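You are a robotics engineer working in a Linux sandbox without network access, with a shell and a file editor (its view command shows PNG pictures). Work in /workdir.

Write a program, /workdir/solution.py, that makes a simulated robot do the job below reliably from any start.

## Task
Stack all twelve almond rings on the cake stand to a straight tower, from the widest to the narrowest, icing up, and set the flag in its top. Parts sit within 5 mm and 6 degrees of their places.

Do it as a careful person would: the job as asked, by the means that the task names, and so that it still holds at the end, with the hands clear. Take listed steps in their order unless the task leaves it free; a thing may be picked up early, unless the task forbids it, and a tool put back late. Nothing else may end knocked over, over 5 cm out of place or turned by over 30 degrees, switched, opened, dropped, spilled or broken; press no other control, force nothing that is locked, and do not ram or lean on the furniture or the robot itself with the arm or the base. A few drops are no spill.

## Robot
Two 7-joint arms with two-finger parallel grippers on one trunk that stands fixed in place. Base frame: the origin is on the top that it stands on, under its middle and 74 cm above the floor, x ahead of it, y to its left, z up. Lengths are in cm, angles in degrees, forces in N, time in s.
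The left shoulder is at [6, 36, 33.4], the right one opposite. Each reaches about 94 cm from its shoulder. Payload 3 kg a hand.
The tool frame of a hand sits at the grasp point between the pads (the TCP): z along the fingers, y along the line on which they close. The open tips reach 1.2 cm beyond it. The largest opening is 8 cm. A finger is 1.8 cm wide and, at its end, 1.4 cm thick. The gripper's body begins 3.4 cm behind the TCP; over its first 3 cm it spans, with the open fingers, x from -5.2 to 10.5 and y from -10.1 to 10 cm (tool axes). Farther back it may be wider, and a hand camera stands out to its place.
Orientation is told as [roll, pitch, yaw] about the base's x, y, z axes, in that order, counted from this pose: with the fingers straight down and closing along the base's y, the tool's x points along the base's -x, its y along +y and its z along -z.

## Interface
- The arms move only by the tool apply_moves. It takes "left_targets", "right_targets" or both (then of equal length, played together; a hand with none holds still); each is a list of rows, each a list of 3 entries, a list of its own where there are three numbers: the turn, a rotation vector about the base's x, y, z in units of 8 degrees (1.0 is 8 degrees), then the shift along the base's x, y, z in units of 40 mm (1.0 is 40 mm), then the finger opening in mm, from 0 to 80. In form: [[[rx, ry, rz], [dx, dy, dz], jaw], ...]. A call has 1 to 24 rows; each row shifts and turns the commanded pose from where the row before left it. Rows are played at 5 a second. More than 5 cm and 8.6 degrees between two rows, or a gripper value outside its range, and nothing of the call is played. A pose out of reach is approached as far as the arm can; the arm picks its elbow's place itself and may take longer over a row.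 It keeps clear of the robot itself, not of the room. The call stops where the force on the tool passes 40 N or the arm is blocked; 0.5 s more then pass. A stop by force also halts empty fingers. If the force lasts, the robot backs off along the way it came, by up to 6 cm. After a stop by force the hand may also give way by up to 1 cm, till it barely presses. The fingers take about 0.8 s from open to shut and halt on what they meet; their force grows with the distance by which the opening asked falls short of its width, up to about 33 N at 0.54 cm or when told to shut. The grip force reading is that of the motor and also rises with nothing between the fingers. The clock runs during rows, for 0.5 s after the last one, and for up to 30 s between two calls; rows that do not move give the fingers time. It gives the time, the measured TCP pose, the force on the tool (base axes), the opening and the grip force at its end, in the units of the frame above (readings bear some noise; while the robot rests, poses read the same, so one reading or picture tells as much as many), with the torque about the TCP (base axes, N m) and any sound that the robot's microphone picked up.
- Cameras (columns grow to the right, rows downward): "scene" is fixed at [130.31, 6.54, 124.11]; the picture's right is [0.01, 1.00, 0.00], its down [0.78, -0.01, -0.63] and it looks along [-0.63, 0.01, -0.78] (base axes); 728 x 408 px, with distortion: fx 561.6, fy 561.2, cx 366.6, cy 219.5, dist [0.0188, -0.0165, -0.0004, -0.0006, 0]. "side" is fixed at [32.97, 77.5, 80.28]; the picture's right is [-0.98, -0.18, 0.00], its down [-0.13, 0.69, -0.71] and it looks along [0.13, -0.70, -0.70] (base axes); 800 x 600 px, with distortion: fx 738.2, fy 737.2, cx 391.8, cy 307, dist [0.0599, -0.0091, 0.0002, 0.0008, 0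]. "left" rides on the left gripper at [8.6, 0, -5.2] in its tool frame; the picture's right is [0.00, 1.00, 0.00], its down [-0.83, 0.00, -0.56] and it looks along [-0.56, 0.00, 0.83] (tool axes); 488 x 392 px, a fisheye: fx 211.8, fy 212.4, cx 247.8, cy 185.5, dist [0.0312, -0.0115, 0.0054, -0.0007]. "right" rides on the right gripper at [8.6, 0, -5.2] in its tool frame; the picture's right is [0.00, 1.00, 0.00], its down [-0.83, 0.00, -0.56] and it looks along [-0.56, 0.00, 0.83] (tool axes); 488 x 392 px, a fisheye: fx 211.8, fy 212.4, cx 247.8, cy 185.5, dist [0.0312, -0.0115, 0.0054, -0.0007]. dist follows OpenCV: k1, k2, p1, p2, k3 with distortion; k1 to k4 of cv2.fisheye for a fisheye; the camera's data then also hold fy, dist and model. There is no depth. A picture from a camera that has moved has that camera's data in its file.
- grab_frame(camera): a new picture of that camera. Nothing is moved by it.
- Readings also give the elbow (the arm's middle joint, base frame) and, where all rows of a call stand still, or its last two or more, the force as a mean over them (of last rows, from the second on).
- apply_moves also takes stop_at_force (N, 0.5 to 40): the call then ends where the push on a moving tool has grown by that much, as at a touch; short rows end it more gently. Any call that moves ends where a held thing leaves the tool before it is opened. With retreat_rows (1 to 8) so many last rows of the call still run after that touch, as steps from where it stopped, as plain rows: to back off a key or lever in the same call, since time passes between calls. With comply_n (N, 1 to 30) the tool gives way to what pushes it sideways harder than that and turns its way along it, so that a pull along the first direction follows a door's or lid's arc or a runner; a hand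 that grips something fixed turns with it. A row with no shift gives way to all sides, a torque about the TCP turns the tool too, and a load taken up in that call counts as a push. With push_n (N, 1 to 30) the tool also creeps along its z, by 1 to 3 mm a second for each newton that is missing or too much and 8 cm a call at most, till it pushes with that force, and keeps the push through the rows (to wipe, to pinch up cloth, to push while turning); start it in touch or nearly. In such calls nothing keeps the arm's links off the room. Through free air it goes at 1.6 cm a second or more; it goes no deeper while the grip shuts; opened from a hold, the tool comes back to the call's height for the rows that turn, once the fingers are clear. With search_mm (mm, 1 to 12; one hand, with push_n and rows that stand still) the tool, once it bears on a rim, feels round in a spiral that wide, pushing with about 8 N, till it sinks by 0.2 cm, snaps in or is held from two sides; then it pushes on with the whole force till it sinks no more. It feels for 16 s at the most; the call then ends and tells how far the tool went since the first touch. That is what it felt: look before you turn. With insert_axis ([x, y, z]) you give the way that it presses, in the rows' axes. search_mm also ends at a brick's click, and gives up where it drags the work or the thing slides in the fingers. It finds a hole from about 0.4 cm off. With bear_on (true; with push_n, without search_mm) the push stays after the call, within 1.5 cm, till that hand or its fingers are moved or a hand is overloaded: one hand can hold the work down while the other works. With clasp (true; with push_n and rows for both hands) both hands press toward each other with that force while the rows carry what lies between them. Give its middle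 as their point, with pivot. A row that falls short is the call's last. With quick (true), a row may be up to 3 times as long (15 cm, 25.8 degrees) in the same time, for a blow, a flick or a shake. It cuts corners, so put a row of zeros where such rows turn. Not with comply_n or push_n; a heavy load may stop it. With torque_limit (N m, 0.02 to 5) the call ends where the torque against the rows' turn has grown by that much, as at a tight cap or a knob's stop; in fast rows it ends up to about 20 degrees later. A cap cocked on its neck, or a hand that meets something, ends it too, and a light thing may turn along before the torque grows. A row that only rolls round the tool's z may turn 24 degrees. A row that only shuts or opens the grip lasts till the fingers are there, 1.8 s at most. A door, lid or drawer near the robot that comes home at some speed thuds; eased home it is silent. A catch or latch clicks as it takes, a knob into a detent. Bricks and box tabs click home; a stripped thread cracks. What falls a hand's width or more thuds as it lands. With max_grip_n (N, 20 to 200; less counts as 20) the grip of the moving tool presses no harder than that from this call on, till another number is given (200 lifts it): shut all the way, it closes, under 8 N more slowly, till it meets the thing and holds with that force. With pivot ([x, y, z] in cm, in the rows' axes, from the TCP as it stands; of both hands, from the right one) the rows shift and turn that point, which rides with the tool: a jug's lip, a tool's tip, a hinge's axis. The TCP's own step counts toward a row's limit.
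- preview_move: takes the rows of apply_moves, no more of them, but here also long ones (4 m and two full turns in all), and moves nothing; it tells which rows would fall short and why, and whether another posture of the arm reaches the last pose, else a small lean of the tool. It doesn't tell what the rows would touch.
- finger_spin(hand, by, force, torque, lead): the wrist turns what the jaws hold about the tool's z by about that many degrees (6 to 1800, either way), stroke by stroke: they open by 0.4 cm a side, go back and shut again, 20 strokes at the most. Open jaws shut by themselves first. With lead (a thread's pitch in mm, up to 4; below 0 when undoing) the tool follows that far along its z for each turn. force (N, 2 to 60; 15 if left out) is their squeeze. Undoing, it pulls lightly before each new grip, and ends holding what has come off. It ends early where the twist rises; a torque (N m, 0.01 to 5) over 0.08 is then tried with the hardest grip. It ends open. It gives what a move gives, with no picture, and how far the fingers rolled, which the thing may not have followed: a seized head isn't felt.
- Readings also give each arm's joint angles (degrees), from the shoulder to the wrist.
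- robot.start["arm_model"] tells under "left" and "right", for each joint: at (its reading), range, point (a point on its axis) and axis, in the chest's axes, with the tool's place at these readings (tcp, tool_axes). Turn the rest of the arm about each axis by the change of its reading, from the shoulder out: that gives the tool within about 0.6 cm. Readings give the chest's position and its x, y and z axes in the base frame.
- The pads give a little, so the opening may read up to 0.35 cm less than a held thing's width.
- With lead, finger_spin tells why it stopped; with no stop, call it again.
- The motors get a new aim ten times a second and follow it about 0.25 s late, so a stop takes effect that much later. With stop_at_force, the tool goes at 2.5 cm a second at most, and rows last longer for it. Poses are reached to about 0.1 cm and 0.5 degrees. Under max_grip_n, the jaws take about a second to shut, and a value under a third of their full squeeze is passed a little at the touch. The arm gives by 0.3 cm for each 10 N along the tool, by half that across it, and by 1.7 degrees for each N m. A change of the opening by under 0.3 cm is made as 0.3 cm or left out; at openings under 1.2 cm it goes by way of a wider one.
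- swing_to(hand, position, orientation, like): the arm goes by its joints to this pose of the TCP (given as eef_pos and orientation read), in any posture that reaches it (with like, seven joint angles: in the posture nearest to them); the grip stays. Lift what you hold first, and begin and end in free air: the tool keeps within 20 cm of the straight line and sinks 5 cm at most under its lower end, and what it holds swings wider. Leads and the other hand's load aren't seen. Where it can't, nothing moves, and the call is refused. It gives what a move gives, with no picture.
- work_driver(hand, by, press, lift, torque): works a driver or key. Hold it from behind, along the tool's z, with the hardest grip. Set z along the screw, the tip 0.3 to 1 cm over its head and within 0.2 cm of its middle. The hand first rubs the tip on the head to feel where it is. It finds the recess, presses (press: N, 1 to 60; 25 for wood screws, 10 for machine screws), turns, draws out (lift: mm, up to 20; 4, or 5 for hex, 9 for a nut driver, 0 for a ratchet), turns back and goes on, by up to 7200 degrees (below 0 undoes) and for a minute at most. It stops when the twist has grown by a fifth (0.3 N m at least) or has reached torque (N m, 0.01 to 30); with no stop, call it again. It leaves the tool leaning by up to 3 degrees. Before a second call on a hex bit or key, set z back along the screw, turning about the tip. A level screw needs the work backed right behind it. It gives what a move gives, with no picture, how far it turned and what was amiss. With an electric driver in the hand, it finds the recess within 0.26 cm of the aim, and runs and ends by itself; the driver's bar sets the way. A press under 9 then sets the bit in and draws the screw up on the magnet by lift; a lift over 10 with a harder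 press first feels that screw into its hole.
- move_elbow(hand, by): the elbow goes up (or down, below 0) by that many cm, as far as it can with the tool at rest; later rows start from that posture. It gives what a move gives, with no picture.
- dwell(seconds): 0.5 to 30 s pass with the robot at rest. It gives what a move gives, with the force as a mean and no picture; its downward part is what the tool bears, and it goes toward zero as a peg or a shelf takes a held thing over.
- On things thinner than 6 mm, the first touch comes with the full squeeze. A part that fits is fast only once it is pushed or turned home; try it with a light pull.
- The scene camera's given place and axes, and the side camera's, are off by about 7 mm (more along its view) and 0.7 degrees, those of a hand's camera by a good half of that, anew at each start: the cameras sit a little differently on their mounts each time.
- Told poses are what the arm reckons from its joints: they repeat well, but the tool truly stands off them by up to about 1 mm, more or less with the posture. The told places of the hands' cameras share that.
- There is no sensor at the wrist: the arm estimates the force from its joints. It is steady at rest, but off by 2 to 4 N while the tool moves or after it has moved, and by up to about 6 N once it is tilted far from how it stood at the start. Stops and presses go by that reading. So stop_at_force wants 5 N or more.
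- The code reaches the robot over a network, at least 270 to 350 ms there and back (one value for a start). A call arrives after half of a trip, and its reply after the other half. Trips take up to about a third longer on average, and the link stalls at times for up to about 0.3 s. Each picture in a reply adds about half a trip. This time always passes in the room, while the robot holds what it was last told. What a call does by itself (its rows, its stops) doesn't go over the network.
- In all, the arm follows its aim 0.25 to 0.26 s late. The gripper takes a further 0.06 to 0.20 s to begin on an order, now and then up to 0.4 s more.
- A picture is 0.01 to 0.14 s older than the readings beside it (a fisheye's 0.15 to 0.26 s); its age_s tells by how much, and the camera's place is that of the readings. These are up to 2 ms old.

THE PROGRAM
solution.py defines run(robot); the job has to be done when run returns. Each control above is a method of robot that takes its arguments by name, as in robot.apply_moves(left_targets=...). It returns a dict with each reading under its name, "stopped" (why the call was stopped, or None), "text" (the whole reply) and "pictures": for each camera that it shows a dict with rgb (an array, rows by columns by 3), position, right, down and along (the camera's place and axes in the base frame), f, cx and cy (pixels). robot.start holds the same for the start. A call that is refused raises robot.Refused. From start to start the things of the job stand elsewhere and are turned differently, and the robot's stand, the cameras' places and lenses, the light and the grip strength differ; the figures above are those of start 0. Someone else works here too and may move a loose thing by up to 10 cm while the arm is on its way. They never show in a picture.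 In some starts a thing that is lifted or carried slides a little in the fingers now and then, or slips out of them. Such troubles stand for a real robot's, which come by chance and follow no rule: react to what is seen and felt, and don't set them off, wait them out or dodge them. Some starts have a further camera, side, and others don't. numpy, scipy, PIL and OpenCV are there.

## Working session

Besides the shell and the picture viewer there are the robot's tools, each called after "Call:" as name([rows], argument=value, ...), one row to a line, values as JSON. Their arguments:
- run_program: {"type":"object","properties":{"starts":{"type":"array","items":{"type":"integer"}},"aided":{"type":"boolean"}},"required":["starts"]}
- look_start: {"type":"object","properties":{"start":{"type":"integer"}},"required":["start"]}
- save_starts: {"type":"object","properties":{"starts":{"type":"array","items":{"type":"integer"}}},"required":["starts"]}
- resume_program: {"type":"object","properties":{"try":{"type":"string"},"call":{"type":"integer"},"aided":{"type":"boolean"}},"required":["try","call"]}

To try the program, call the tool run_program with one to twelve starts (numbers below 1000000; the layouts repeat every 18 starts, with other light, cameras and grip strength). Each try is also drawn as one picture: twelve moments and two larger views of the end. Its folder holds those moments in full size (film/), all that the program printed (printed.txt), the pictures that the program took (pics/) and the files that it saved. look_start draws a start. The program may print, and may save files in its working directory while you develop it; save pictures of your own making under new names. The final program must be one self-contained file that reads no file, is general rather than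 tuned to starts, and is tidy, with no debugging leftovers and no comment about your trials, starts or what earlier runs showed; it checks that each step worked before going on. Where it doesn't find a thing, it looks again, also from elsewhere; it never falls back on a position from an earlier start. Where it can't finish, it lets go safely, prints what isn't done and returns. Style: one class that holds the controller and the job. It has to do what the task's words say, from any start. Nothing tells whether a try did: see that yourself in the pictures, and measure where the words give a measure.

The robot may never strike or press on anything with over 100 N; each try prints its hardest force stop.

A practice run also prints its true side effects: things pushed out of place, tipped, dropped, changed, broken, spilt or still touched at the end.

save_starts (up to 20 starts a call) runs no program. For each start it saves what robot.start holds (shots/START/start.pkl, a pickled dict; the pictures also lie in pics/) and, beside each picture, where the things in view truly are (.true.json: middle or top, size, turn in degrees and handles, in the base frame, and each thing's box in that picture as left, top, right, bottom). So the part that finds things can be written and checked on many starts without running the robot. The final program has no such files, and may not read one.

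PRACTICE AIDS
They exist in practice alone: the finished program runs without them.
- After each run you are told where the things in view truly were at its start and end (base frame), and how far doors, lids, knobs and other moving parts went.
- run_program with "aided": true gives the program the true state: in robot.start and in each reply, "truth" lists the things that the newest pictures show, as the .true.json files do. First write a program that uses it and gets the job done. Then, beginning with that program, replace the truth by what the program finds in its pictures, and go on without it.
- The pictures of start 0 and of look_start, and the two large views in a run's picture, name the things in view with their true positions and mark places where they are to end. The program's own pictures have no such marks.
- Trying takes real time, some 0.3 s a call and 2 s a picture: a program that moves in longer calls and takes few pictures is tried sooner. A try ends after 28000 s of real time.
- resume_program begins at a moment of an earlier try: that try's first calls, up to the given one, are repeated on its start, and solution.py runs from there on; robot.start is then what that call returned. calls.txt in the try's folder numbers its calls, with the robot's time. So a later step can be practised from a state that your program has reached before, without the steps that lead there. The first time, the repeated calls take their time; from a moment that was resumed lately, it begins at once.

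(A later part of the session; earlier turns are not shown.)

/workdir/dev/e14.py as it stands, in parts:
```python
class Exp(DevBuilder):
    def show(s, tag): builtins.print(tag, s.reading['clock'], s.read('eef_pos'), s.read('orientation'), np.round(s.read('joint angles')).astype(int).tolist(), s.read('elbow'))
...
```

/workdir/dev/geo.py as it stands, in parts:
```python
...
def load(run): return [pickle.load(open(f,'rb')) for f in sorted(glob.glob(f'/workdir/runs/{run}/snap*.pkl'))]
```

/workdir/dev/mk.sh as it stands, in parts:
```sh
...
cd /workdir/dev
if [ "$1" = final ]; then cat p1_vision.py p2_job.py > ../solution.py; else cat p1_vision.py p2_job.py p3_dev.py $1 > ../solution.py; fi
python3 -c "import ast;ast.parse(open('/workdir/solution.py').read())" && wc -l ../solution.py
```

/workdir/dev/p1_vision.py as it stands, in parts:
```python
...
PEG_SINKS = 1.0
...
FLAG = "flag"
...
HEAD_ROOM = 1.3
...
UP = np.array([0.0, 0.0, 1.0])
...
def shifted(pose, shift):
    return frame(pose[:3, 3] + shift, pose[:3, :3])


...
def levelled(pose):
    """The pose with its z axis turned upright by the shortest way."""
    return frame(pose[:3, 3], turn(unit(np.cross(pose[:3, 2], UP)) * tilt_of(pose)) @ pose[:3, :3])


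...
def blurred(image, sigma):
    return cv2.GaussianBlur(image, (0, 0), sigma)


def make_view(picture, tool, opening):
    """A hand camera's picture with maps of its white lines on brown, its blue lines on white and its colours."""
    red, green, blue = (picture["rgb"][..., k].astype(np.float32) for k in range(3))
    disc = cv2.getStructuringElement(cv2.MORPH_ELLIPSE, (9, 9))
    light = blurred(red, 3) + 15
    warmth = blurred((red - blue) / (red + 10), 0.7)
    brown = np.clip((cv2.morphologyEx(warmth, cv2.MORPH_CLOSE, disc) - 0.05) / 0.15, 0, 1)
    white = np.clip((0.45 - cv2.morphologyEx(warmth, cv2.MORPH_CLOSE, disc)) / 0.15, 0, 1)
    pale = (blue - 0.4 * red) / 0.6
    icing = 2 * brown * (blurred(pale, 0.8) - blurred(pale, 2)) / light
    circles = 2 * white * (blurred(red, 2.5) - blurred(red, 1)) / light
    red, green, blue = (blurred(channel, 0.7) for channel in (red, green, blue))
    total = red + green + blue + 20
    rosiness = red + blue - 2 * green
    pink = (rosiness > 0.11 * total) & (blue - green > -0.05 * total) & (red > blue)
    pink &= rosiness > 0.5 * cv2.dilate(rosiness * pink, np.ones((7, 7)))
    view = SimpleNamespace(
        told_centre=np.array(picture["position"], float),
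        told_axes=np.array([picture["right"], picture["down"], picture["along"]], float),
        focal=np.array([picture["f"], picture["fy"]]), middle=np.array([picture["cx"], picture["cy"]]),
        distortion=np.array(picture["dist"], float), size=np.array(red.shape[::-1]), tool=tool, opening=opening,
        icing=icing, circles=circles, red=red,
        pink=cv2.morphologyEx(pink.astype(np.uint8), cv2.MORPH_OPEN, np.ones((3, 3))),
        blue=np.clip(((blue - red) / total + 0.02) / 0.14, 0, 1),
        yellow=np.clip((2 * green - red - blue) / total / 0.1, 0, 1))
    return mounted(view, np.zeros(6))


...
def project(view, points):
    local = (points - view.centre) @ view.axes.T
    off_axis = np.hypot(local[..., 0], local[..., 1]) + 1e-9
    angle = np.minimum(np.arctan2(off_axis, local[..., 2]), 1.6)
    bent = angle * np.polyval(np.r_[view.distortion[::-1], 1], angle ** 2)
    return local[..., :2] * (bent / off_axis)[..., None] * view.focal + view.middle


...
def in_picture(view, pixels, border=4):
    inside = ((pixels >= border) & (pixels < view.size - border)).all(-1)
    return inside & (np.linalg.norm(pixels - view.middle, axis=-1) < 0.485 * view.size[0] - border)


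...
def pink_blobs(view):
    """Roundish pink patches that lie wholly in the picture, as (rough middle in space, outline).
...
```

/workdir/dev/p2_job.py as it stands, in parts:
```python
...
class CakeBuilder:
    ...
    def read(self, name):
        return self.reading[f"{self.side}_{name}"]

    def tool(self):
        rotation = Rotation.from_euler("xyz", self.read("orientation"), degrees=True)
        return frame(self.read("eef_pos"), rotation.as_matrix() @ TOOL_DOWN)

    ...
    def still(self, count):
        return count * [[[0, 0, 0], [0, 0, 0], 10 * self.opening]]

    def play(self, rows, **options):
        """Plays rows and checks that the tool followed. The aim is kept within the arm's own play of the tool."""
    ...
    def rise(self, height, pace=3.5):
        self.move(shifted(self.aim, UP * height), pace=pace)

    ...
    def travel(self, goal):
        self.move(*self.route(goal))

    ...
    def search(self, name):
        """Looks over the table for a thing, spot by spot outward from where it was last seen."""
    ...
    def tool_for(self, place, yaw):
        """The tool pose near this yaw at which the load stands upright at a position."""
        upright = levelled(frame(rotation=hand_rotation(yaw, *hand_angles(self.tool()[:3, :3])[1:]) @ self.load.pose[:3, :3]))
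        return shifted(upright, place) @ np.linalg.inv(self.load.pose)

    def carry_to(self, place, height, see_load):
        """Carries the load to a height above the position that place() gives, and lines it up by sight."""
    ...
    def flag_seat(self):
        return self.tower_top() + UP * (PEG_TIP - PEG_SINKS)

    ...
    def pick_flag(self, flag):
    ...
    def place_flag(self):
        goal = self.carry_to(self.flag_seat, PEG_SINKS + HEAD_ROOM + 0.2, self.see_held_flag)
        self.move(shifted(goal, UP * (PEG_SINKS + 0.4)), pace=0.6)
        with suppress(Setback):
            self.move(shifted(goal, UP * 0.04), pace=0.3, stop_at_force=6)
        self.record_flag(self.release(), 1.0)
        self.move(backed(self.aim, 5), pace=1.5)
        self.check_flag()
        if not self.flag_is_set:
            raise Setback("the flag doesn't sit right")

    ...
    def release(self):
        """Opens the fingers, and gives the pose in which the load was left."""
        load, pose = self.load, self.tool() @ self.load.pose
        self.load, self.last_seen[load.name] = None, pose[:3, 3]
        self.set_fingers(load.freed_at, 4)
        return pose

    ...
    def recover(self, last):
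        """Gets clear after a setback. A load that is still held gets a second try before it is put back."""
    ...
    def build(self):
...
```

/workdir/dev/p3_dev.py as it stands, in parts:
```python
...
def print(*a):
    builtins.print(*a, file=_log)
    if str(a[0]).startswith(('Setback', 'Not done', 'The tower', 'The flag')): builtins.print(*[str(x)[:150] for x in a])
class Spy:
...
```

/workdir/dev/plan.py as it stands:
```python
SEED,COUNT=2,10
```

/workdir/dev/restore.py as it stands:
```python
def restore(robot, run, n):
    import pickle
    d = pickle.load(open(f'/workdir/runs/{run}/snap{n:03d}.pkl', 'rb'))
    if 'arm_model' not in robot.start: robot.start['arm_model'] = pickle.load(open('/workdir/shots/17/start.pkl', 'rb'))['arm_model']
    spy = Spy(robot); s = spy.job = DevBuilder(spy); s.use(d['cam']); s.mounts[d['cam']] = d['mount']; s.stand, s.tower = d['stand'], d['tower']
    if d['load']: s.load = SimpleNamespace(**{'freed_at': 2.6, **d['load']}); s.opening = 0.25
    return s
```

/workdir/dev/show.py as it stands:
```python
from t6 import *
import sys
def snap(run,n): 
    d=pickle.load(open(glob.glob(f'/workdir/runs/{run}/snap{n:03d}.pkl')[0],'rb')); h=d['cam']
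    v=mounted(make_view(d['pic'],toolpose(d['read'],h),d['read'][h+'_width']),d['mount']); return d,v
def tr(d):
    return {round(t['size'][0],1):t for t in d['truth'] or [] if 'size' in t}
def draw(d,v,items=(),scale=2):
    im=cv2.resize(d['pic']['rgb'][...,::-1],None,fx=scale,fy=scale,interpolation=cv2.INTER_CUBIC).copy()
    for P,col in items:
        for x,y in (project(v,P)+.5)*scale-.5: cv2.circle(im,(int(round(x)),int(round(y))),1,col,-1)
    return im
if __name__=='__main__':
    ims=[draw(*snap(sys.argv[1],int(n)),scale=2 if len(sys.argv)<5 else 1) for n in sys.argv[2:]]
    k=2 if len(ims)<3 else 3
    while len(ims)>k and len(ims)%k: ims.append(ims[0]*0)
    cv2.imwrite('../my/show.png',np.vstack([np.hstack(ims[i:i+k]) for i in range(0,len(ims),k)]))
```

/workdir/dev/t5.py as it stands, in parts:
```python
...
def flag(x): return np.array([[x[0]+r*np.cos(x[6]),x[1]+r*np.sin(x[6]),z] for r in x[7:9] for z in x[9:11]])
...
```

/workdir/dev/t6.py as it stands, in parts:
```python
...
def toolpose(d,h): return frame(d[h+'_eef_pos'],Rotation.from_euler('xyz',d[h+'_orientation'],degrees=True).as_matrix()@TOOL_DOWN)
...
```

View /workdir/my/show.png

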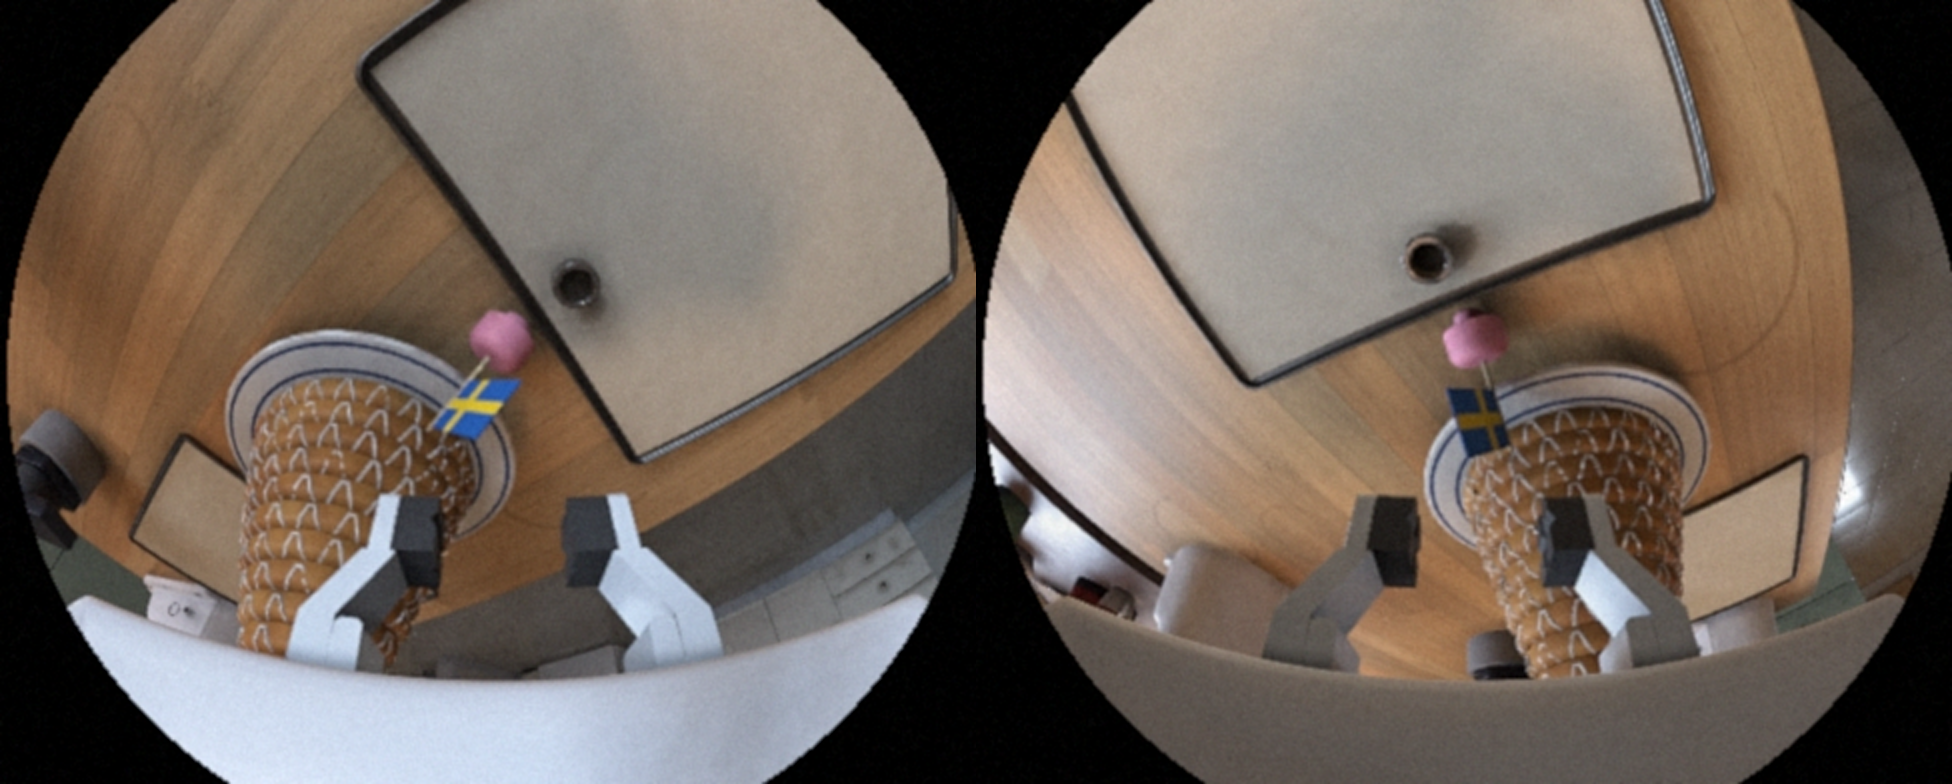

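```bash
cd /workdir/dev; python3 - <<'E'
s=open('p2_job.py').read()
s=s.replace('''        goal = self.carry_to(self.flag_seat, PEG_SINKS + HEAD_ROOM + 0.2, self.see_held_flag)
''','''        height = PEG_SINKS + HEAD_ROOM + 0.2
        self.rise(max(0, self.flag_seat()[2] + height - (self.tool() @ self.load.pose)[2, 3]))
        goal = self.carry_to(self.flag_seat, height, self.see_held_flag)
''')
open('p2_job.py','w').write(s)
E
cat > e24.py <<'E'
def run(robot):
    s = restore(robot, '049_start17', 84)
    rng = np.random.default_rng(SEED); home = s.tool()
    try:
        for k in range(COUNT):
            if s.load is None:
                s.flag_is_set = False
                s.pick_flag(levelled(s.flag.pose)); s.travel(s.tool_for(np.array([48.74, 18.58, 5]), -130))
            rows = s.rows([shifted(s.aim, UP * 17)], 3.5, 8) + s.still(3); n = int(rng.integers(0, 5))
            rows = [[r[0], r[1], 26 if k >= n else r[2]] for k, r in enumerate(rows)]
            with suppress(Setback): s.play(rows)
            builtins.print('DROP', n, len(rows))
            s.release(); s.recover(False); s.tries = 0
            s.build()
            if not s.flag_is_set: break
    except SystemError: builtins.print('HARNESS LIMIT')
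E
echo "SEED,COUNT=2,10" > plan.py; cat p1_vision.py p2_job.py p3_dev.py plan.py restore.py e24.py > ../solution.py
```

```text
(no output)
```

Call:
resume_program(try="049_start17", call=302, aided=true)

```text
start 17: the program ran to its end; ended at 1112 s after 372 calls; force stops 0; side effects: none; picture: runs/057_start17/film.png
truly, at the start (base frame, cm): china cake stand middle [37.1, 6.7, 1.7], turned 45.0 degrees; almond ring middle [10.2, -16.3, 1.1], turned 45.0 degrees; almond ring middle [60.5, 35.7, 1.1], turned 74.0 degrees; almond ring middle [30.1, -16.0, 1.1], turned 119.0 degrees; almond ring middle [58.5, 16.1, 1.1], turned 148.0 degrees; almond ring middle [70.6, 24.6, 1.1], turned -175.0 degrees; almond ring middle [20.2, -4.2, 1.1], turned -130.0 degrees; almond ring middle [47.9, 28.7, 1.1], turned -101.0 degrees; almond ring middle [20.7, -28.6, 1.1], turned 62.0 degrees; almond ring middle [10.2, -16.3, 1.1], turned -19.0 degrees; almond ring middle [60.5, 35.7, 1.1], turned 10.0 degrees; almond ring middle [30.1, -16.0, 1.1], turned 55.0 degrees; almond ring middle [58.5, 16.1, 1.1], turned 84.0 degrees; marzipan top with flag middle [50.0, 19.6, 4.2], turned 47.0 degrees; almond ring tray middle [58.8, 25.9, 0.7], turned 37.0 degrees
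truly, at the end (base frame, cm): china cake stand middle [37.1, 6.7, 1.7], turned 45.0 degrees; almond ring middle [37.2, 6.8, 4.1], turned 147.0 degrees; almond ring middle [37.2, 6.7, 5.4], turned 37.0 degrees; almond ring middle [37.1, 6.8, 6.7], turned 140.0 degrees; almond ring middle [37.1, 6.8, 8.0], turned 119.0 degrees; almond ring middle [37.1, 6.8, 9.3], turned 156.0 degrees; almond ring middle [37.1, 6.8, 10.5], turned -102.0 degrees; almond ring middle [37.1, 6.8, 11.8], turned -130.0 degrees; almond ring middle [37.2, 6.8, 13.1], turned 90.0 degrees; almond ring middle [37.1, 6.7, 14.4], turned 18.0 degrees; almond ring middle [37.1, 6.8, 15.7], turned -40.0 degrees; almond ring middle [37.1, 6.8, 17.0], turned 72.0 degrees; almond ring middle [37.1, 6.8, 18.3], turned 70.0 degrees; marzipan top with flag middle [54.0, 14.4, 1.5], turned 28.0 degrees; almond ring tray middle [58.7, 26.0, 0.7], turned 37.0 degrees
DROP 4 8
The flag is 24.12 cm and 1.1 degrees off its place.
The flag is 0.13 cm and 0.5 degrees off its place.
The tower stands and the flag is set.
DROP 1 8
The flag is 24.21 cm and 0.8 degrees off its place.
The flag is 0.13 cm and 0.7 degrees off its place.
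The tower stands and the flag is set.
DROP 0 8
The flag is 24.16 cm and 0.9 degrees off its place.
The flag is 0.12 cm and 0.5 degrees off its place.
The tower stands and the flag is set.
DROP 1 8
The flag is 24.00 cm and 0.8 degrees off its place.
Setback: the flag isn't in the fingers.
The flag is 0.10 cm and 0.5 degrees off its place.
The tower stands and the flag is set.
DROP 2 8
The flag is 24.14 cm and 0.4 degrees off its place.
The flag is 0.15 cm and 0.7 degrees off its place.
The tower stands and the flag is set.
DROP 4 8
The flag is 24.42 cm and 93.9 degrees off its place.
Setback: no clear pose is in reach.
The flag is 24.44 cm and 93.8 degrees off its place.
Setback: no clear pose is in reach.
The flag is 24.46 cm and 94.4 degrees off its place.
Setback: no clear pose is in reach.
The flag is 24.46 cm and 94.4 degrees off its place.
Setback: no clear pose is in reach.
The flag is 24.44 cm and 94.6 degrees off its place.
Setback: no clear pose is in reach.
The flag is 24.47 cm and 94.6 degrees off its place.
Setback: no clear pose is in reach.
The flag is 24.44 cm and 94.6 degrees off its place.
Setback: no clear pose is in reach.
The flag is 24.46 cm and 94.2 degrees off its place.
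Setback: no clear pose is in reach.
Not done: 0 rings aren't stacked, and the flag isn't set.
```

```bash
cd /workdir/dev; grep -A3 "^== flag" ../runs/057_start17/log.txt | tail -4 | cut -c1-250; grep -B8 -A6 "isn't in the fingers" ../runs/057_start17/log.txt | cut -c1-130; ls ../runs/057_start17/snap* | tail -1
```

```text
== flag [[0.87, 0.19, 0.46, 51.45], [0.46, 0.02, -0.89, 15.5], [-0.17, 0.98, -0.07, 1.88]]
Setback: no clear pose is in reach.
      mv#371 t1110 3 [48.85, 15.65, 15.23] [-0.2, 0.2, -2.0] w 7.06 0.2 F [0.2, -1.3, -0.1] q [-74, -31, 102, 139, 46, 44, -9] pv 0
      mv#372 t1111 4 [48.81, 15.62, 21.24] [-0.2, 0.2, -2.0] w 7.06 0.1 F [0.9, -0.9, -0.1] q [-61, -30, 86, 138, 40, 51, -5] pv 0
      TRUE 6.5 [49.8, 19.7, 4.2] -> [49.7, 19.8, 7.2] tilt 0 yaw 45.0
      mv#198 t827 5 [48.51, 18.55, 9.36] [0.1, -0.2, -133.8] w 0.25 4.3 F [0.7, -1.4, -1.0] q [-86, -34, 115, 141, 56, 38, -150] p
      snap 38 ['see_held_flag', 'see_marzipan']
      TRUE 6.5 [49.7, 19.8, 7.2] -> [49.7, 19.8, 24.4] tilt 0 yaw 45.0
      mv#200 t829 6 [48.51, 18.54, 26.55] [0.1, -0.2, -133.8] w 0.25 4.9 F [0.8, -0.2, -1.1] q [-53, -34, 72, 138, 38, 60, -140] p
      TRUE 6.5 [49.7, 19.8, 24.4] -> [38.5, 7.5, 24.4] tilt 0 yaw 29.0
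      mv#202 t832 10 [36.98, 6.6, 26.52] [0.1, -0.1, -149.9] w 0.25 5.8 F [1.3, -1.4, 1.0] q [-28, -43, 68, 143, 45, 64, -140] pv 
      snap 39 ['see_held_flag', 'see_marzipan']
Setback: the flag isn't in the fingers.
      TRUE 6.5 [38.5, 7.5, 24.4] -> [38.5, 7.5, 26.4] tilt 0 yaw 29.0
      mv#204 t834 3 [37.02, 6.65, 28.54] [0.1, -0.1, -149.9] w 0.25 4.8 F [0.8, -0.3, -0.3] q [-27, -43, 65, 142, 43, 67, -140] pv
      mv#205 t835 2 [37.02, 6.65, 28.53] [0.1, -0.1, -149.9] w 0.25 4.6 F [0.8, -0.4, -0.3] q [-27, -43, 65, 142, 43, 67, -140] pv
      TRUE 6.5 [38.5, 7.5, 26.4] -> [38.6, 7.5, 24.4] tilt 0 yaw 29.0
      mv#207 t837 4 [37.02, 6.63, 26.58] [0.1, -0.1, -149.9] w 0.25 3.6 F [0.5, -0.4, 0.4] q [-28, -43, 68, 143, 45, 64, -140] pv 
      snap 40 ['see_held_flag', 'see_marzipan']
../runs/057_start17/snap080.pkl
```

```bash
cd /workdir/dev; cat > t29.py <<'E'
from show import *
ims=[]
for n in (38,39,40):
    d,v=snap('057_start17',n); c=(v.tool@d['load']['pose'])[:3,3]
    print(n,[(np.linalg.norm(m-c).round(2),np.isnan(o).sum()) for m,o in pink_blobs(v)])
    im=draw(d,v,scale=3); m=cv2.resize(v.pink,None,fx=3,fy=3,interpolation=0); e=cv2.dilate(m,np.ones((3,3)))-m; im[e>0]=(0,255,0)
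    x,y=(project(v,c)*3).astype(int); ims.append(im[y-220:y+140,x-150:x+150])
cv2.imwrite('../my/show.png',np.hstack(ims))
E
python3 t29.py
```

```text
38 [(np.float64(0.6), np.int64(3))]
39 []
40 [(np.float64(0.86), np.int64(1))]
```

View /workdir/my/show.png

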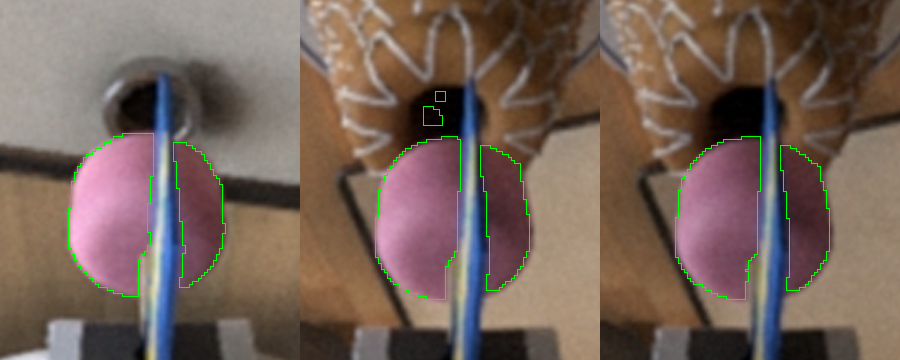

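```bash
cd /workdir/dev; cat > t30.py <<'E'
from show import *
for run in sorted(glob.glob('/workdir/runs/049_*')+glob.glob('/workdir/runs/038_*')+glob.glob('/workdir/runs/024_*')):
    run=run.split('/')[-1]; line=''
    for f in sorted(glob.glob(f'/workdir/runs/{run}/snap*.pkl'))[-8:]:
        d=pickle.load(open(f,'rb')); h=d['cam']
        if d['tag'][-1]!='see_marzipan' and d['tag'][-2]!='measure_flag': continue
        v=make_view(d['pic'],toolpose(d['read'],h),2)
        r,g,b=(blurred(d['pic']['rgb'][...,k].astype(np.float32),.7) for k in range(3)); ro=r+b-2*g
        n,lab,st,_=cv2.connectedComponentsWithStats(v.pink)
        if n<2: continue
        m=cv2.erode((lab==1+st[1:,4].argmax()).astype(np.uint8),np.ones((3,3)))>0
        dark=(r+g+b<45)&in_picture(v,np.stack(np.meshgrid(np.arange(488),np.arange(392)),-1))
        line+=' %d/%d'%(np.percentile(ro[m],1),np.percentile(ro[dark],99.5) if dark.any() else 0)
    print(run,line)
E
timeout 300 python3 t30.py
```

```text
024_start4  61/0 58/0 36/0 35/6 34/10 41/4 51/0
024_start5  57/0 56/0 36/3 54/8 35/13 47/4 31/17
024_start6 
024_start8  47/2 49/0 37/0 35/6 33/11 35/3 50/0
038_start10  75/0 35/3 70/3 35/6 38/14 58/5 57/0
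038_start11  57/0 59/0 65/0 53/8 47/17 44/7 50/0
038_start13  45/5 29/1 33/3 36/4 30/9 43/5 29/16
038_start15  56/0 54/0 44/0 45/4 46/10 53/4 54/0
038_start16  62/0 32/2 58/2 42/5 38/13 44/3 53/0
038_start9  56/0 48/1 57/0 49/2 45/11 49/4 45/0
049_start17  55/4 53/0 73/4 71/8 58/14 49/6 48/0
049_start19  56/7 47/6 80/5 74/13 56/14 41/8 37/5
049_start20  60/0 55/0 35/5 40/6 37/13 40/4 50/0
049_start21  47/8 51/0 65/0 42/6 30/12 34/7 43/0
049_start30  35/5 60/3 43/5 45/4 39/13 35/4 43/5
049_start9  43/0 48/5 49/0 49/5 44/11 39/6 49/0
```

```bash
cd /workdir/dev; python3 - <<'E'
s=open('p1_vision.py').read()
s=s.replace("pink = (rosiness > 0.11 * total) &","pink = (rosiness > np.maximum(0.11 * total, 16)) &")
open('p1_vision.py','w').write(s)
E
cat > inject.py <<'E'
import sys
_rng = None
_old_apply = Spy.apply_moves
def _apply(s, **k):
    global _rng
    if _rng is None: _rng = np.random.default_rng(int(abs(s.start['left_eef_pos'][0] * 100 + s.start['left_eef_pos'][1] * 7000)) + SALT)
    h = 'left' if 'left_targets' in k else 'right'; rows = k[h + '_targets']; load = s.job.load
    names = [f.name for f in traceback.extract_stack()]
    if load and load.name != FLAG and 'carry_to' in names and len(rows) > 7 and s.job.tries == 0 and _rng.random() < DROP_P:
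        n = int(_rng.integers(0, len(rows) * DROP_SHARE))
        rows = [[r[0], r[1], min(80, 10 * load.freed_at + 8) if i >= n else r[2]] for i, r in enumerate(rows[:n + 3])]
        builtins.print('INJECT', load.name, n, len(k[h + '_targets'])); print('INJECT', load.name, n)
        o = dict(_old_apply(s, **{h + '_targets': rows})); o['stopped'] = 'the held thing left the tool (injected)'
        return o
    return _old_apply(s, **k)
Spy.apply_moves = _apply
CALL_LIMIT, TIME_LIMIT = 1500, 2400
E
echo "SALT,DROP_P,DROP_SHARE=0,0.45,0.85" > plan.py; cat p1_vision.py p2_job.py p3_dev.py plan.py inject.py > ../solution.py
```

```text
(no output)
```

Call:
run_program(starts=[22,23,24,25,26,27], aided=true)

```text
start 22: the program ran to its end; ended at 1158 s after 500 calls; force stops 0; side effects: none; picture: runs/058_start22/film.png
truly, at the start (base frame, cm): china cake stand middle [37.9, 6.4, 1.7], turned 50.0 degrees; almond ring middle [8.6, -15.4, 1.1], turned 48.0 degrees; almond ring middle [60.0, 36.7, 1.1], turned 81.0 degrees; almond ring middle [28.5, -13.9, 1.1], turned 122.0 degrees; almond ring middle [60.4, 17.1, 1.1], turned 155.0 degrees; almond ring middle [71.5, 27.0, 1.1], turned -168.0 degrees; almond ring middle [17.8, -2.7, 1.1], turned -127.0 degrees; almond ring middle [48.4, 28.3, 1.1], turned -94.0 degrees; almond ring middle [18.8, -29.2, 1.1], turned 118.0 degrees; almond ring middle [8.6, -15.4, 1.1], turned -16.0 degrees; almond ring middle [60.0, 36.7, 1.1], turned 17.0 degrees; almond ring middle [28.5, -13.9, 1.1], turned 58.0 degrees; almond ring middle [60.4, 17.1, 1.1], turned 91.0 degrees; marzipan top with flag middle [51.6, 19.5, 4.2], turned 54.0 degrees; almond ring tray middle [59.6, 26.9, 0.7],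 turned 44.0 degrees; almond ring sheet middle [18.0, -14.8, 0.4], turned 48.0 degrees
truly, at the end (base frame, cm): china cake stand middle [37.9, 6.4, 1.7], turned 50.0 degrees; almond ring middle [38.0, 6.4, 4.1], turned 125.0 degrees; almond ring middle [37.9, 6.4, 5.4], turned 37.0 degrees; almond ring middle [37.8, 6.4, 6.7], turned 155.0 degrees; almond ring middle [37.9, 6.4, 8.0], turned 131.0 degrees; almond ring middle [37.9, 6.4, 9.3], turned 144.0 degrees; almond ring middle [37.9, 6.4, 10.6], turned -66.0 degrees; almond ring middle [37.9, 6.3, 11.9], turned -133.0 degrees; almond ring middle [37.9, 6.3, 13.2], turned 145.0 degrees; almond ring middle [37.9, 6.3, 14.5], turned 32.0 degrees; almond ring middle [37.9, 6.4, 15.8], turned -115.0 degrees; almond ring middle [37.9, 6.4, 17.1], turned 76.0 degrees; almond ring middle [52.7, 9.8, 1.2], turned 135.0 degrees; marzipan top with flag middle [51.6, 19.6, 4.2], turned 54.0 degrees
INJECT 12.4 4 14
Setback: the move was cut short (the held thing left the tool (injected)).
INJECT 10.8 3 19
Setback: the move was cut short (the held thing left the tool (injected)).
INJECT 6.8 6 20
Setback: the move was cut short (the held thing left the tool (injected)).
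INJECT 5.2 10 16
Setback: the move was cut short (the held thing left the tool (injected)).
Setback: the search for the 5.2 cm ring found nothing.
Setback: the search for the 5.2 cm ring found nothing.
Not done: 1 rings aren't stacked, and the flag isn't set.

start 23: the program ran to its end; ended at 1307 s after 444 calls; force stops 0; side effects: ringcake ring6 broken; picture: runs/058_start23/film.png
truly, at the start (base frame, cm): china cake stand middle [36.3, 5.8, 1.7], turned 46.0 degrees; almond ring middle [10.1, -17.7, 1.1], turned 46.0 degrees; almond ring middle [57.9, 37.3, 1.1], turned 87.0 degrees; almond ring middle [30.0, -16.9, 1.1], turned 120.0 degrees; almond ring middle [60.4, 17.8, 1.1], turned 161.0 degrees; almond ring middle [70.3, 28.9, 1.1], turned -162.0 degrees; almond ring middle [19.7, -5.4, 1.1], turned -129.0 degrees; almond ring middle [47.3, 27.7, 1.1], turned -88.0 degrees; almond ring middle [19.8, -29.9, 1.1], turned -55.0 degrees; almond ring middle [10.1, -17.7, 1.1], turned -18.0 degrees; almond ring middle [57.9, 37.3, 1.1], turned 23.0 degrees; almond ring middle [30.0, -16.9, 1.1], turned 56.0 degrees; almond ring middle [60.4, 17.8, 1.1], turned 97.0 degrees; marzipan top with flag middle [51.4, 19.3, 4.2], turned 60.0 degrees; almond ring tray middle [58.5, 27.5, 0.7], turned 50.0 degrees; almond ring sheet middle [19.5, -17.4, 0.4], turned 46.0 degrees
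truly, at the end (base frame, cm): china cake stand middle [36.3, 5.8, 1.7], turned 46.0 degrees; almond ring middle [36.3, 5.7, 4.1], turned 71.0 degrees; almond ring middle [36.4, 5.8, 5.4], turned 49.0 degrees; almond ring middle [36.4, 5.8, 6.7], turned 147.0 degrees; almond ring middle [36.4, 6.0, 8.0], turned 146.0 degrees; almond ring middle [36.3, 5.8, 9.3], turned 164.0 degrees; almond ring middle [36.3, 5.8, 10.6], turned -128.0 degrees; almond ring middle [1435.5, -77.8, -6073.3], turned -94.0 degrees; almond ring middle [19.8, -29.9, 1.1], turned -55.0 degrees; almond ring middle [9.7, -17.9, 1.1], turned -18.0 degrees; almond ring middle [57.9, 36.9, 1.1], turned 23.0 degrees; almond ring middle [30.5, -17.2, 1.1], turned 56.0 degrees; almond ring middle [60.2, 17.6, 1.1], turned 97.0 degrees; marzipan top with flag middle [51.4, 19.4, 4.2], turned 72.0 degrees; almond ring sheet middle [19.5, -17.4, 0.4], turned 46.0 degrees
truly, parts that move: pink cake box front wall turns from 90 (shut) to 0 (open) degrees: 0 at the start, 0 to 0 on the way, 0 at the end
INJECT 13.2 16 20
Setback: the move was cut short (the held thing left the tool (injected)).
INJECT 11.6 9 15
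Setback: the move was cut short (the held thing left the tool (injected)).
Setback: the stand isn't to be seen.
Setback: the stand isn't to be seen.
INJECT 9.2 4 15
Setback: the move was cut short (the held thing left the tool (injected)).
Setback: the search for the 9.2 cm ring found nothing.
HARNESS LIMIT

start 24: the program ran to its end; ended at 1250 s after 336 calls; force stops 0; side effects: ringcake ring3 broken; ringcake ring11 broken; picture: runs/058_start24/film.png
truly, at the start (base frame, cm): china cake stand middle [37.1, 6.7, 1.7], turned 45.0 degrees; almond ring middle [8.8, -15.1, 1.1], turned 47.0 degrees; almond ring middle [57.5, 37.3, 1.1], turned 90.0 degrees; almond ring middle [28.8, -13.9, 1.1], turned 121.0 degrees; almond ring middle [61.1, 17.9, 1.1], turned 164.0 degrees; almond ring middle [70.4, 29.4, 1.1], turned -159.0 degrees; almond ring middle [17.0, -2.4, 1.1], turned 62.0 degrees; almond ring middle [47.4, 27.1, 1.1], turned -85.0 degrees; almond ring middle [18.8, -27.0, 1.1], turned -54.0 degrees; almond ring middle [8.8, -15.1, 1.1], turned -17.0 degrees; almond ring middle [57.5, 37.3, 1.1], turned 26.0 degrees; almond ring middle [28.8, -13.9, 1.1], turned 57.0 degrees; almond ring middle [61.1, 17.9, 1.1], turned 100.0 degrees; marzipan top with flag middle [51.9, 18.9, 4.2], turned 63.0 degrees; almond ring tray middle [58.7, 27.4, 0.7], turned 53.0 degrees
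truly, at the end (base frame, cm): china cake stand middle [37.1, 6.7, 1.7], turned 45.0 degrees; almond ring middle [37.1, 6.7, 4.1], turned 90.0 degrees; almond ring middle [37.2, 6.7, 5.4], turned 58.0 degrees; almond ring middle [37.2, 6.7, 6.7], turned 145.0 degrees; almond ring middle [1223.3, 134.3, -6073.3], turned 163.0 degrees; almond ring middle [70.4, 29.4, 1.1], turned -159.0 degrees; almond ring middle [16.7, -2.3, 1.1], turned 58.0 degrees; almond ring middle [47.4, 27.1, 1.1], turned -85.0 degrees; almond ring middle [18.8, -27.0, 1.1], turned -54.0 degrees; almond ring middle [8.5, -15.3, 1.1], turned -16.0 degrees; almond ring middle [57.7, 38.2, 1.1], turned 25.0 degrees; almond ring middle [28.1, -14.7, 1.1], turned 36.0 degrees; almond ring middle [1789.0, -431.4, -6073.4], turned 99.0 degrees; marzipan top with flag middle [37.6, 19.0, 1.0], turned 139.0 degrees; almond ring sheet middle [18.3, -14.6, 0.4], turned 47.0 degrees
INJECT 13.2 0 20
Setback: the move was cut short (the held thing left the tool (injected)).
INJECT 11.6 2 14
Setback: the move was cut short (the held thing left the tool (injected)).
Setback: the search for the 11.6 cm ring found nothing.
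HARNESS LIMIT

start 25: the program ran to its end; ended at 1228 s after 412 calls; force stops 0; side effects: ringcake ring5 broken; picture: runs/058_start25/film.png
truly, at the start (base frame, cm): china cake stand middle [38.4, 6.0, 1.7], turned 48.0 degrees; almond ring middle [9.2, -13.2, 1.1], turned 45.0 degrees; almond ring middle [58.7, 35.3, 1.1], turned 90.0 degrees; almond ring middle [29.1, -12.9, 1.1], turned 119.0 degrees; almond ring middle [62.0, 15.9, 1.1], turned 164.0 degrees; almond ring middle [71.5, 27.3, 1.1], turned -159.0 degrees; almond ring middle [19.2, -1.1, 1.1], turned -130.0 degrees; almond ring middle [48.5, 25.3, 1.1], turned -85.0 degrees; almond ring middle [18.1, -28.1, 1.1], turned -19.0 degrees; almond ring middle [9.2, -13.2, 1.1], turned -19.0 degrees; almond ring middle [58.7, 35.3, 1.1], turned 26.0 degrees; almond ring middle [29.1, -12.9, 1.1], turned 55.0 degrees; almond ring middle [62.0, 15.9, 1.1], turned 100.0 degrees; marzipan top with flag middle [52.9, 17.0, 4.2], turned 63.0 degrees; almond ring tray middle [59.8, 25.5, 0.7], turned 53.0 degrees
truly, at the end (base frame, cm): china cake stand middle [38.4, 6.0, 1.7], turned 48.0 degrees; almond ring middle [38.3, 5.9, 4.1], turned 52.0 degrees; almond ring middle [37.8, 5.9, 5.4], turned 52.0 degrees; almond ring middle [37.6, 6.0, 6.7], turned 113.0 degrees; almond ring middle [38.4, 6.0, 8.0], turned 178.0 degrees; almond ring middle [38.4, 6.0, 9.3], turned 176.0 degrees; almond ring middle [1364.3, -7.3, -6073.5], turned -115.0 degrees; almond ring middle [48.6, 25.3, 1.1], turned -85.0 degrees; almond ring middle [18.1, -28.1, 1.1], turned -19.0 degrees; almond ring middle [8.6, -13.1, 1.1], turned -20.0 degrees; almond ring middle [59.3, 35.8, 1.1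], turned 26.0 degrees; almond ring middle [29.3, -12.5, 1.1], turned 57.0 degrees; almond ring middle [61.9, 15.7, 1.1], turned 99.0 degrees; marzipan top with flag middle [53.1, 17.1, 4.2], turned 63.0 degrees
Setback: the 14.0 cm ring isn't in the fingers.
INJECT 12.4 3 14
Setback: the move was cut short (the held thing left the tool (injected)).
INJECT 11.6 9 14
Setback: the move was cut short (the held thing left the tool (injected)).
Setback: the 12.4 cm ring doesn't sit right.
INJECT 11.6 6 10
Setback: the move was cut short (the held thing left the tool (injected)).
INJECT 10.0 5 12
Setback: the move was cut short (the held thing left the tool (injected)).
Setback: the search for the 10.0 cm ring found nothing.
Setback: the search for the 10.0 cm ring found nothing.
Not done: 7 rings aren't stacked, and the flag isn't set.

start 26: the program ran to its end; ended at 1247 s after 349 calls; force stops 0; side effects: ringcake ring3 broken; picture: runs/058_start26/film.png
truly, at the start (base frame, cm): china cake stand middle [37.1, 6.7, 1.7], turned 45.0 degrees; almond ring middle [9.1, -16.1, 1.1], turned 51.0 degrees; almond ring middle [63.4, 34.4, 1.1], turned 69.0 degrees; almond ring middle [28.9, -13.7, 1.1], turned 125.0 degrees; almond ring middle [59.8, 15.1, 1.1], turned 143.0 degrees; almond ring middle [72.6, 22.5, 1.1], turned -180.0 degrees; almond ring middle [17.8, -3.0, 1.1], turned -124.0 degrees; almond ring middle [50.3, 28.5, 1.1], turned -106.0 degrees; almond ring middle [19.3, -24.2, 1.1], turned 148.0 degrees; almond ring middle [9.1, -16.1, 1.1], turned -13.0 degrees; almond ring middle [63.4, 34.4, 1.1], turned 5.0 degrees; almond ring middle [28.9, -13.7, 1.1], turned 61.0 degrees; almond ring middle [59.8, 15.1, 1.1],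 turned 79.0 degrees; marzipan top with flag middle [51.6, 19.2, 4.2], turned 42.0 degrees; almond ring tray middle [60.9, 24.8, 0.7], turned 32.0 degrees
truly, at the end (base frame, cm): china cake stand middle [37.1, 6.7, 1.7], turned 45.0 degrees; almond ring middle [37.1, 6.6, 4.1], turned 95.0 degrees; almond ring middle [37.1, 6.7, 5.4], turned 24.0 degrees; almond ring middle [37.1, 6.7, 6.7], turned 154.0 degrees; almond ring middle [1223.5, 134.4, -6073.4], turned 130.0 degrees; almond ring middle [72.6, 22.5, 1.1], turned -180.0 degrees; almond ring middle [17.8, -3.0, 1.1], turned -124.0 degrees; almond ring middle [50.3, 28.5, 1.1], turned -106.0 degrees; almond ring middle [19.3, -24.2, 1.1], turned 148.0 degrees; almond ring middle [8.8, -16.5, 1.1], turned -13.0 degrees; almond ring middle [62.9, 34.6, 1.1], turned 6.0 degrees; almond ring middle [28.9, -13.1, 1.1], turned 61.0 degrees; almond ring middle [59.5, 14.9, 1.1], turned 80.0 degrees; marzipan top with flag middle [51.7, 19.3, 4.2], turned 41.0 degrees
INJECT 14.0 1 24
Setback: the move was cut short (the held thing left the tool (injected)).
INJECT 12.4 10 14
Setback: the move was cut short (the held thing left the tool (injected)).
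INJECT 11.6 6 14
Setback: the move was cut short (the held thing left the tool (injected)).
Setback: the search for the 11.6 cm ring found nothing.
HARNESS LIMIT

start 27: the program ran to its end; ended at 1265 s after 481 calls; force stops 0; side effects: none; picture: runs/058_start27/film.png
truly, at the start (base frame, cm): china cake stand middle [38.9, 6.6, 1.7], turned 51.0 degrees; almond ring middle [11.1, -17.5, 1.1], turned 49.0 degrees; almond ring middle [59.3, 37.0, 1.1], turned 90.0 degrees; almond ring middle [30.9, -15.8, 1.1], turned 123.0 degrees; almond ring middle [62.8, 17.7, 1.1], turned 164.0 degrees; almond ring middle [72.1, 29.2, 1.1], turned -159.0 degrees; almond ring middle [20.1, -4.7, 1.1], turned -126.0 degrees; almond ring middle [49.2, 26.9, 1.1], turned -85.0 degrees; almond ring middle [23.2, -29.5, 1.1], turned -141.0 degrees; almond ring middle [11.1, -17.5, 1.1], turned -15.0 degrees; almond ring middle [59.3, 37.0, 1.1], turned 26.0 degrees; almond ring middle [30.9, -15.8, 1.1], turned 59.0 degrees; almond ring middle [62.8, 17.7, 1.1], turned 100.0 degrees; marzipan top with flag middle [53.7, 18.7, 4.2], turned 63.0 degrees; almond ring tray middle [60.4, 27.2, 0.7], turned 53.0 degrees; almond ring sheet middle [20.5, -16.8, 0.4], turned 49.0 degrees
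truly, at the end (base frame, cm): china cake stand middle [38.9, 6.6, 1.7], turned 51.0 degrees; almond ring middle [38.8, 6.6, 4.1], turned 135.0 degrees; almond ring middle [38.9, 6.5, 5.4], turned 66.0 degrees; almond ring middle [38.9, 6.6, 6.7], turned 149.0 degrees; almond ring middle [38.9, 6.6, 8.0], turned 140.0 degrees; almond ring middle [38.9, 6.6, 9.3], turned 170.0 degrees; almond ring middle [38.9, 6.5, 10.6], turned -77.0 degrees; almond ring middle [38.9, 6.5, 11.9], turned -127.0 degrees; almond ring middle [38.9, 6.5, 13.2], turned -112.0 degrees; almond ring middle [34.8, -1.1, 7.2], turned -29.0 degrees; almond ring middle [59.7, 37.2, 1.1], turned 27.0 degrees; almond ring middle [31.1, -16.4, 1.1], turned 63.0 degrees; almond ring middle [62.5, 17.3, 1.1], turned 99.0 degrees; marzipan top with flag middle [53.7, 18.7, 4.2], turned 63.0 degrees
INJECT 14.0 5 16
Setback: the move was cut short (the held thing left the tool (injected)).
INJECT 13.2 15 19
Setback: the move was cut short (the held thing left the tool (injected)).
INJECT 12.4 2 13
Setback: the move was cut short (the held thing left the tool (injected)).
Setback: the move was cut short (stopped in row 7 (left hand): the held thing left the tool; the commanded pose is now the measured one).
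Setback: the move was cut short (stopped in row 4 (left hand): the held thing left the tool; the commanded pose is now the measured one).
INJECT 7.6 15 20
Setback: the move was cut short (the held thing left the tool (injected)).
Setback: the search for the 7.6 cm ring found nothing.
Setback: the search for the 7.6 cm ring found nothing.
Not done: 4 rings aren't stacked, and the flag isn't set.
```

```bash
cd /workdir; python3 - <<'E'
import re,glob
for f in sorted(glob.glob('runs/058_*/log.txt')):
    L=open(f).read().split('\n'); print(f)
    for i,l in enumerate(L):
        if l.startswith('INJECT'):
            D=l.split()[1]; out=l
            for m in L[i+1:i+9]:
                if 'TRUE' in m: out+=' |'+re.sub(r'\[.*?\] ->','',m.strip()[4:]) 
                if '!!' in m: out+=' | '+m.split('|')[1].strip()
                if 'mv#' in m: out+=' | tool '+re.search(r'\[.*?\]',m)[0]; break
            print('  ',out[:230])
E
```

```text
runs/058_start22/log.txt
   INJECT 12.4 4 | 12.4  [32.1, -8.4, 1.7] tilt 10 yaw 138.0 | tool [34.82, -8.85, 8.65]
   INJECT 10.8 3 | 10.8  [66.5, 21.4, 1.1] tilt 0 yaw -173.0 | tool [56.59, 15.64, 6.43]
   INJECT 6.8 6 | 6.8  [55.5, 24.4, 1.1] tilt 0 yaw 4.0 | tool [52.42, 19.42, 10.79]
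   INJECT 5.2 10 | 5.2  [52.7, 9.8, 1.2] tilt 166 yaw 135.0 | tool [40.06, 6.93, 20.17]
runs/058_start23/log.txt
   INJECT 13.2 16 | 13.2  [41.8, 10.2, 4.5] tilt 22 yaw 42.0 | tool [40.12, 10.11, 7.6]
   INJECT 11.6 9 | 12.4  [34.7, 5.2, 6.7] tilt 0 yaw 142.0 | 11.6  [43.4, 7.7, 5.3] tilt 39 yaw 143.0 | tool [42.65, 8.95, 10.08]
   INJECT 9.2 4 | 9.2  [1435.5, -77.8, -6073.3] tilt 3 yaw -94.0 | 6.5  [51.4, 19.4, 4.2] tilt 5 yaw 72.0 | heard crash | tool [47.07, 19.01, 12.55]
runs/058_start24/log.txt
   INJECT 13.2 0 | 13.2  [57.4, 37.4, 1.1] tilt 0 yaw 91.0 | tool [57.11, 27.65, 8.28]
   INJECT 11.6 2 | 11.6  [1223.3, 134.3, -6073.3] tilt 4 yaw 163.0 | 10.0  [16.7, -2.3, 1.1] tilt 0 yaw 58.0 | 6.8  [57.7, 38.2, 1.1] tilt 0 yaw 25.0 | 6.0  [28.1, -14.7, 1.1] tilt 0 yaw 36.0 | 5.2  [1789.0, -431.4, -6073.4] tilt 7 y
runs/058_start25/log.txt
   INJECT 12.4 3 | 12.4  [31.8, -9.5, 1.9] tilt 7 yaw 126.0 | tool [34.61, -10.84, 8.64]
   INJECT 11.6 9 | 13.2  [38.0, 5.9, 5.4] tilt 0 yaw 52.0 | 12.4  [35.2, 4.7, 6.6] tilt 0 yaw 149.0 | 11.6  [47.0, 8.0, 4.1] tilt 39 yaw 148.0 | tool [42.58, 8.39, 9.89]
   INJECT 11.6 6 | 11.6  [40.7, 6.1, 7.9] tilt 0 yaw 159.0 | tool [40.73, 1.65, 10.57]
   INJECT 10.0 5 | 10.0  [1364.3, -7.3, -6073.5] tilt 42 yaw -115.0 | heard crash | tool [30.65, 0.47, 12.42]
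runs/058_start26/log.txt
   INJECT 14.0 1 | 14.0  [9.2, -16.0, 1.1] tilt 0 yaw 51.0 | tool [15.78, -9.18, 5.05]
   INJECT 12.4 10 | 12.4  [36.5, 3.4, 6.6] tilt 1 yaw 146.0 | tool [39.9, 2.13, 8.82]
   INJECT 11.6 6 | 11.6  [1223.5, 134.4, -6073.4] tilt 18 yaw 130.0 | heard crash | tool [48.52, 9.79, 9.92]
runs/058_start27/log.txt
   INJECT 14.0 5 | 14.0  [21.5, -13.6, 2.3] tilt 0 yaw 80.0 | 10.0  [16.1, -9.1, 1.1] tilt 0 yaw -113.0 | tool [28.24, -0.61, 6.26]
   INJECT 13.2 15 | 13.2  [41.5, 8.8, 5.3] tilt 0 yaw 62.0 | tool [33.23, 7.95, 7.67]
   INJECT 12.4 2 | 12.4  [32.2, -13.5, 2.0] tilt 5 yaw 124.0 | tool [29.6, -7.33, 8.65]
   INJECT 7.6 15 | 7.6  [34.8, -1.1, 7.2] tilt 90 yaw -29.0 | tool [38.87, 6.64, 16.64]
```

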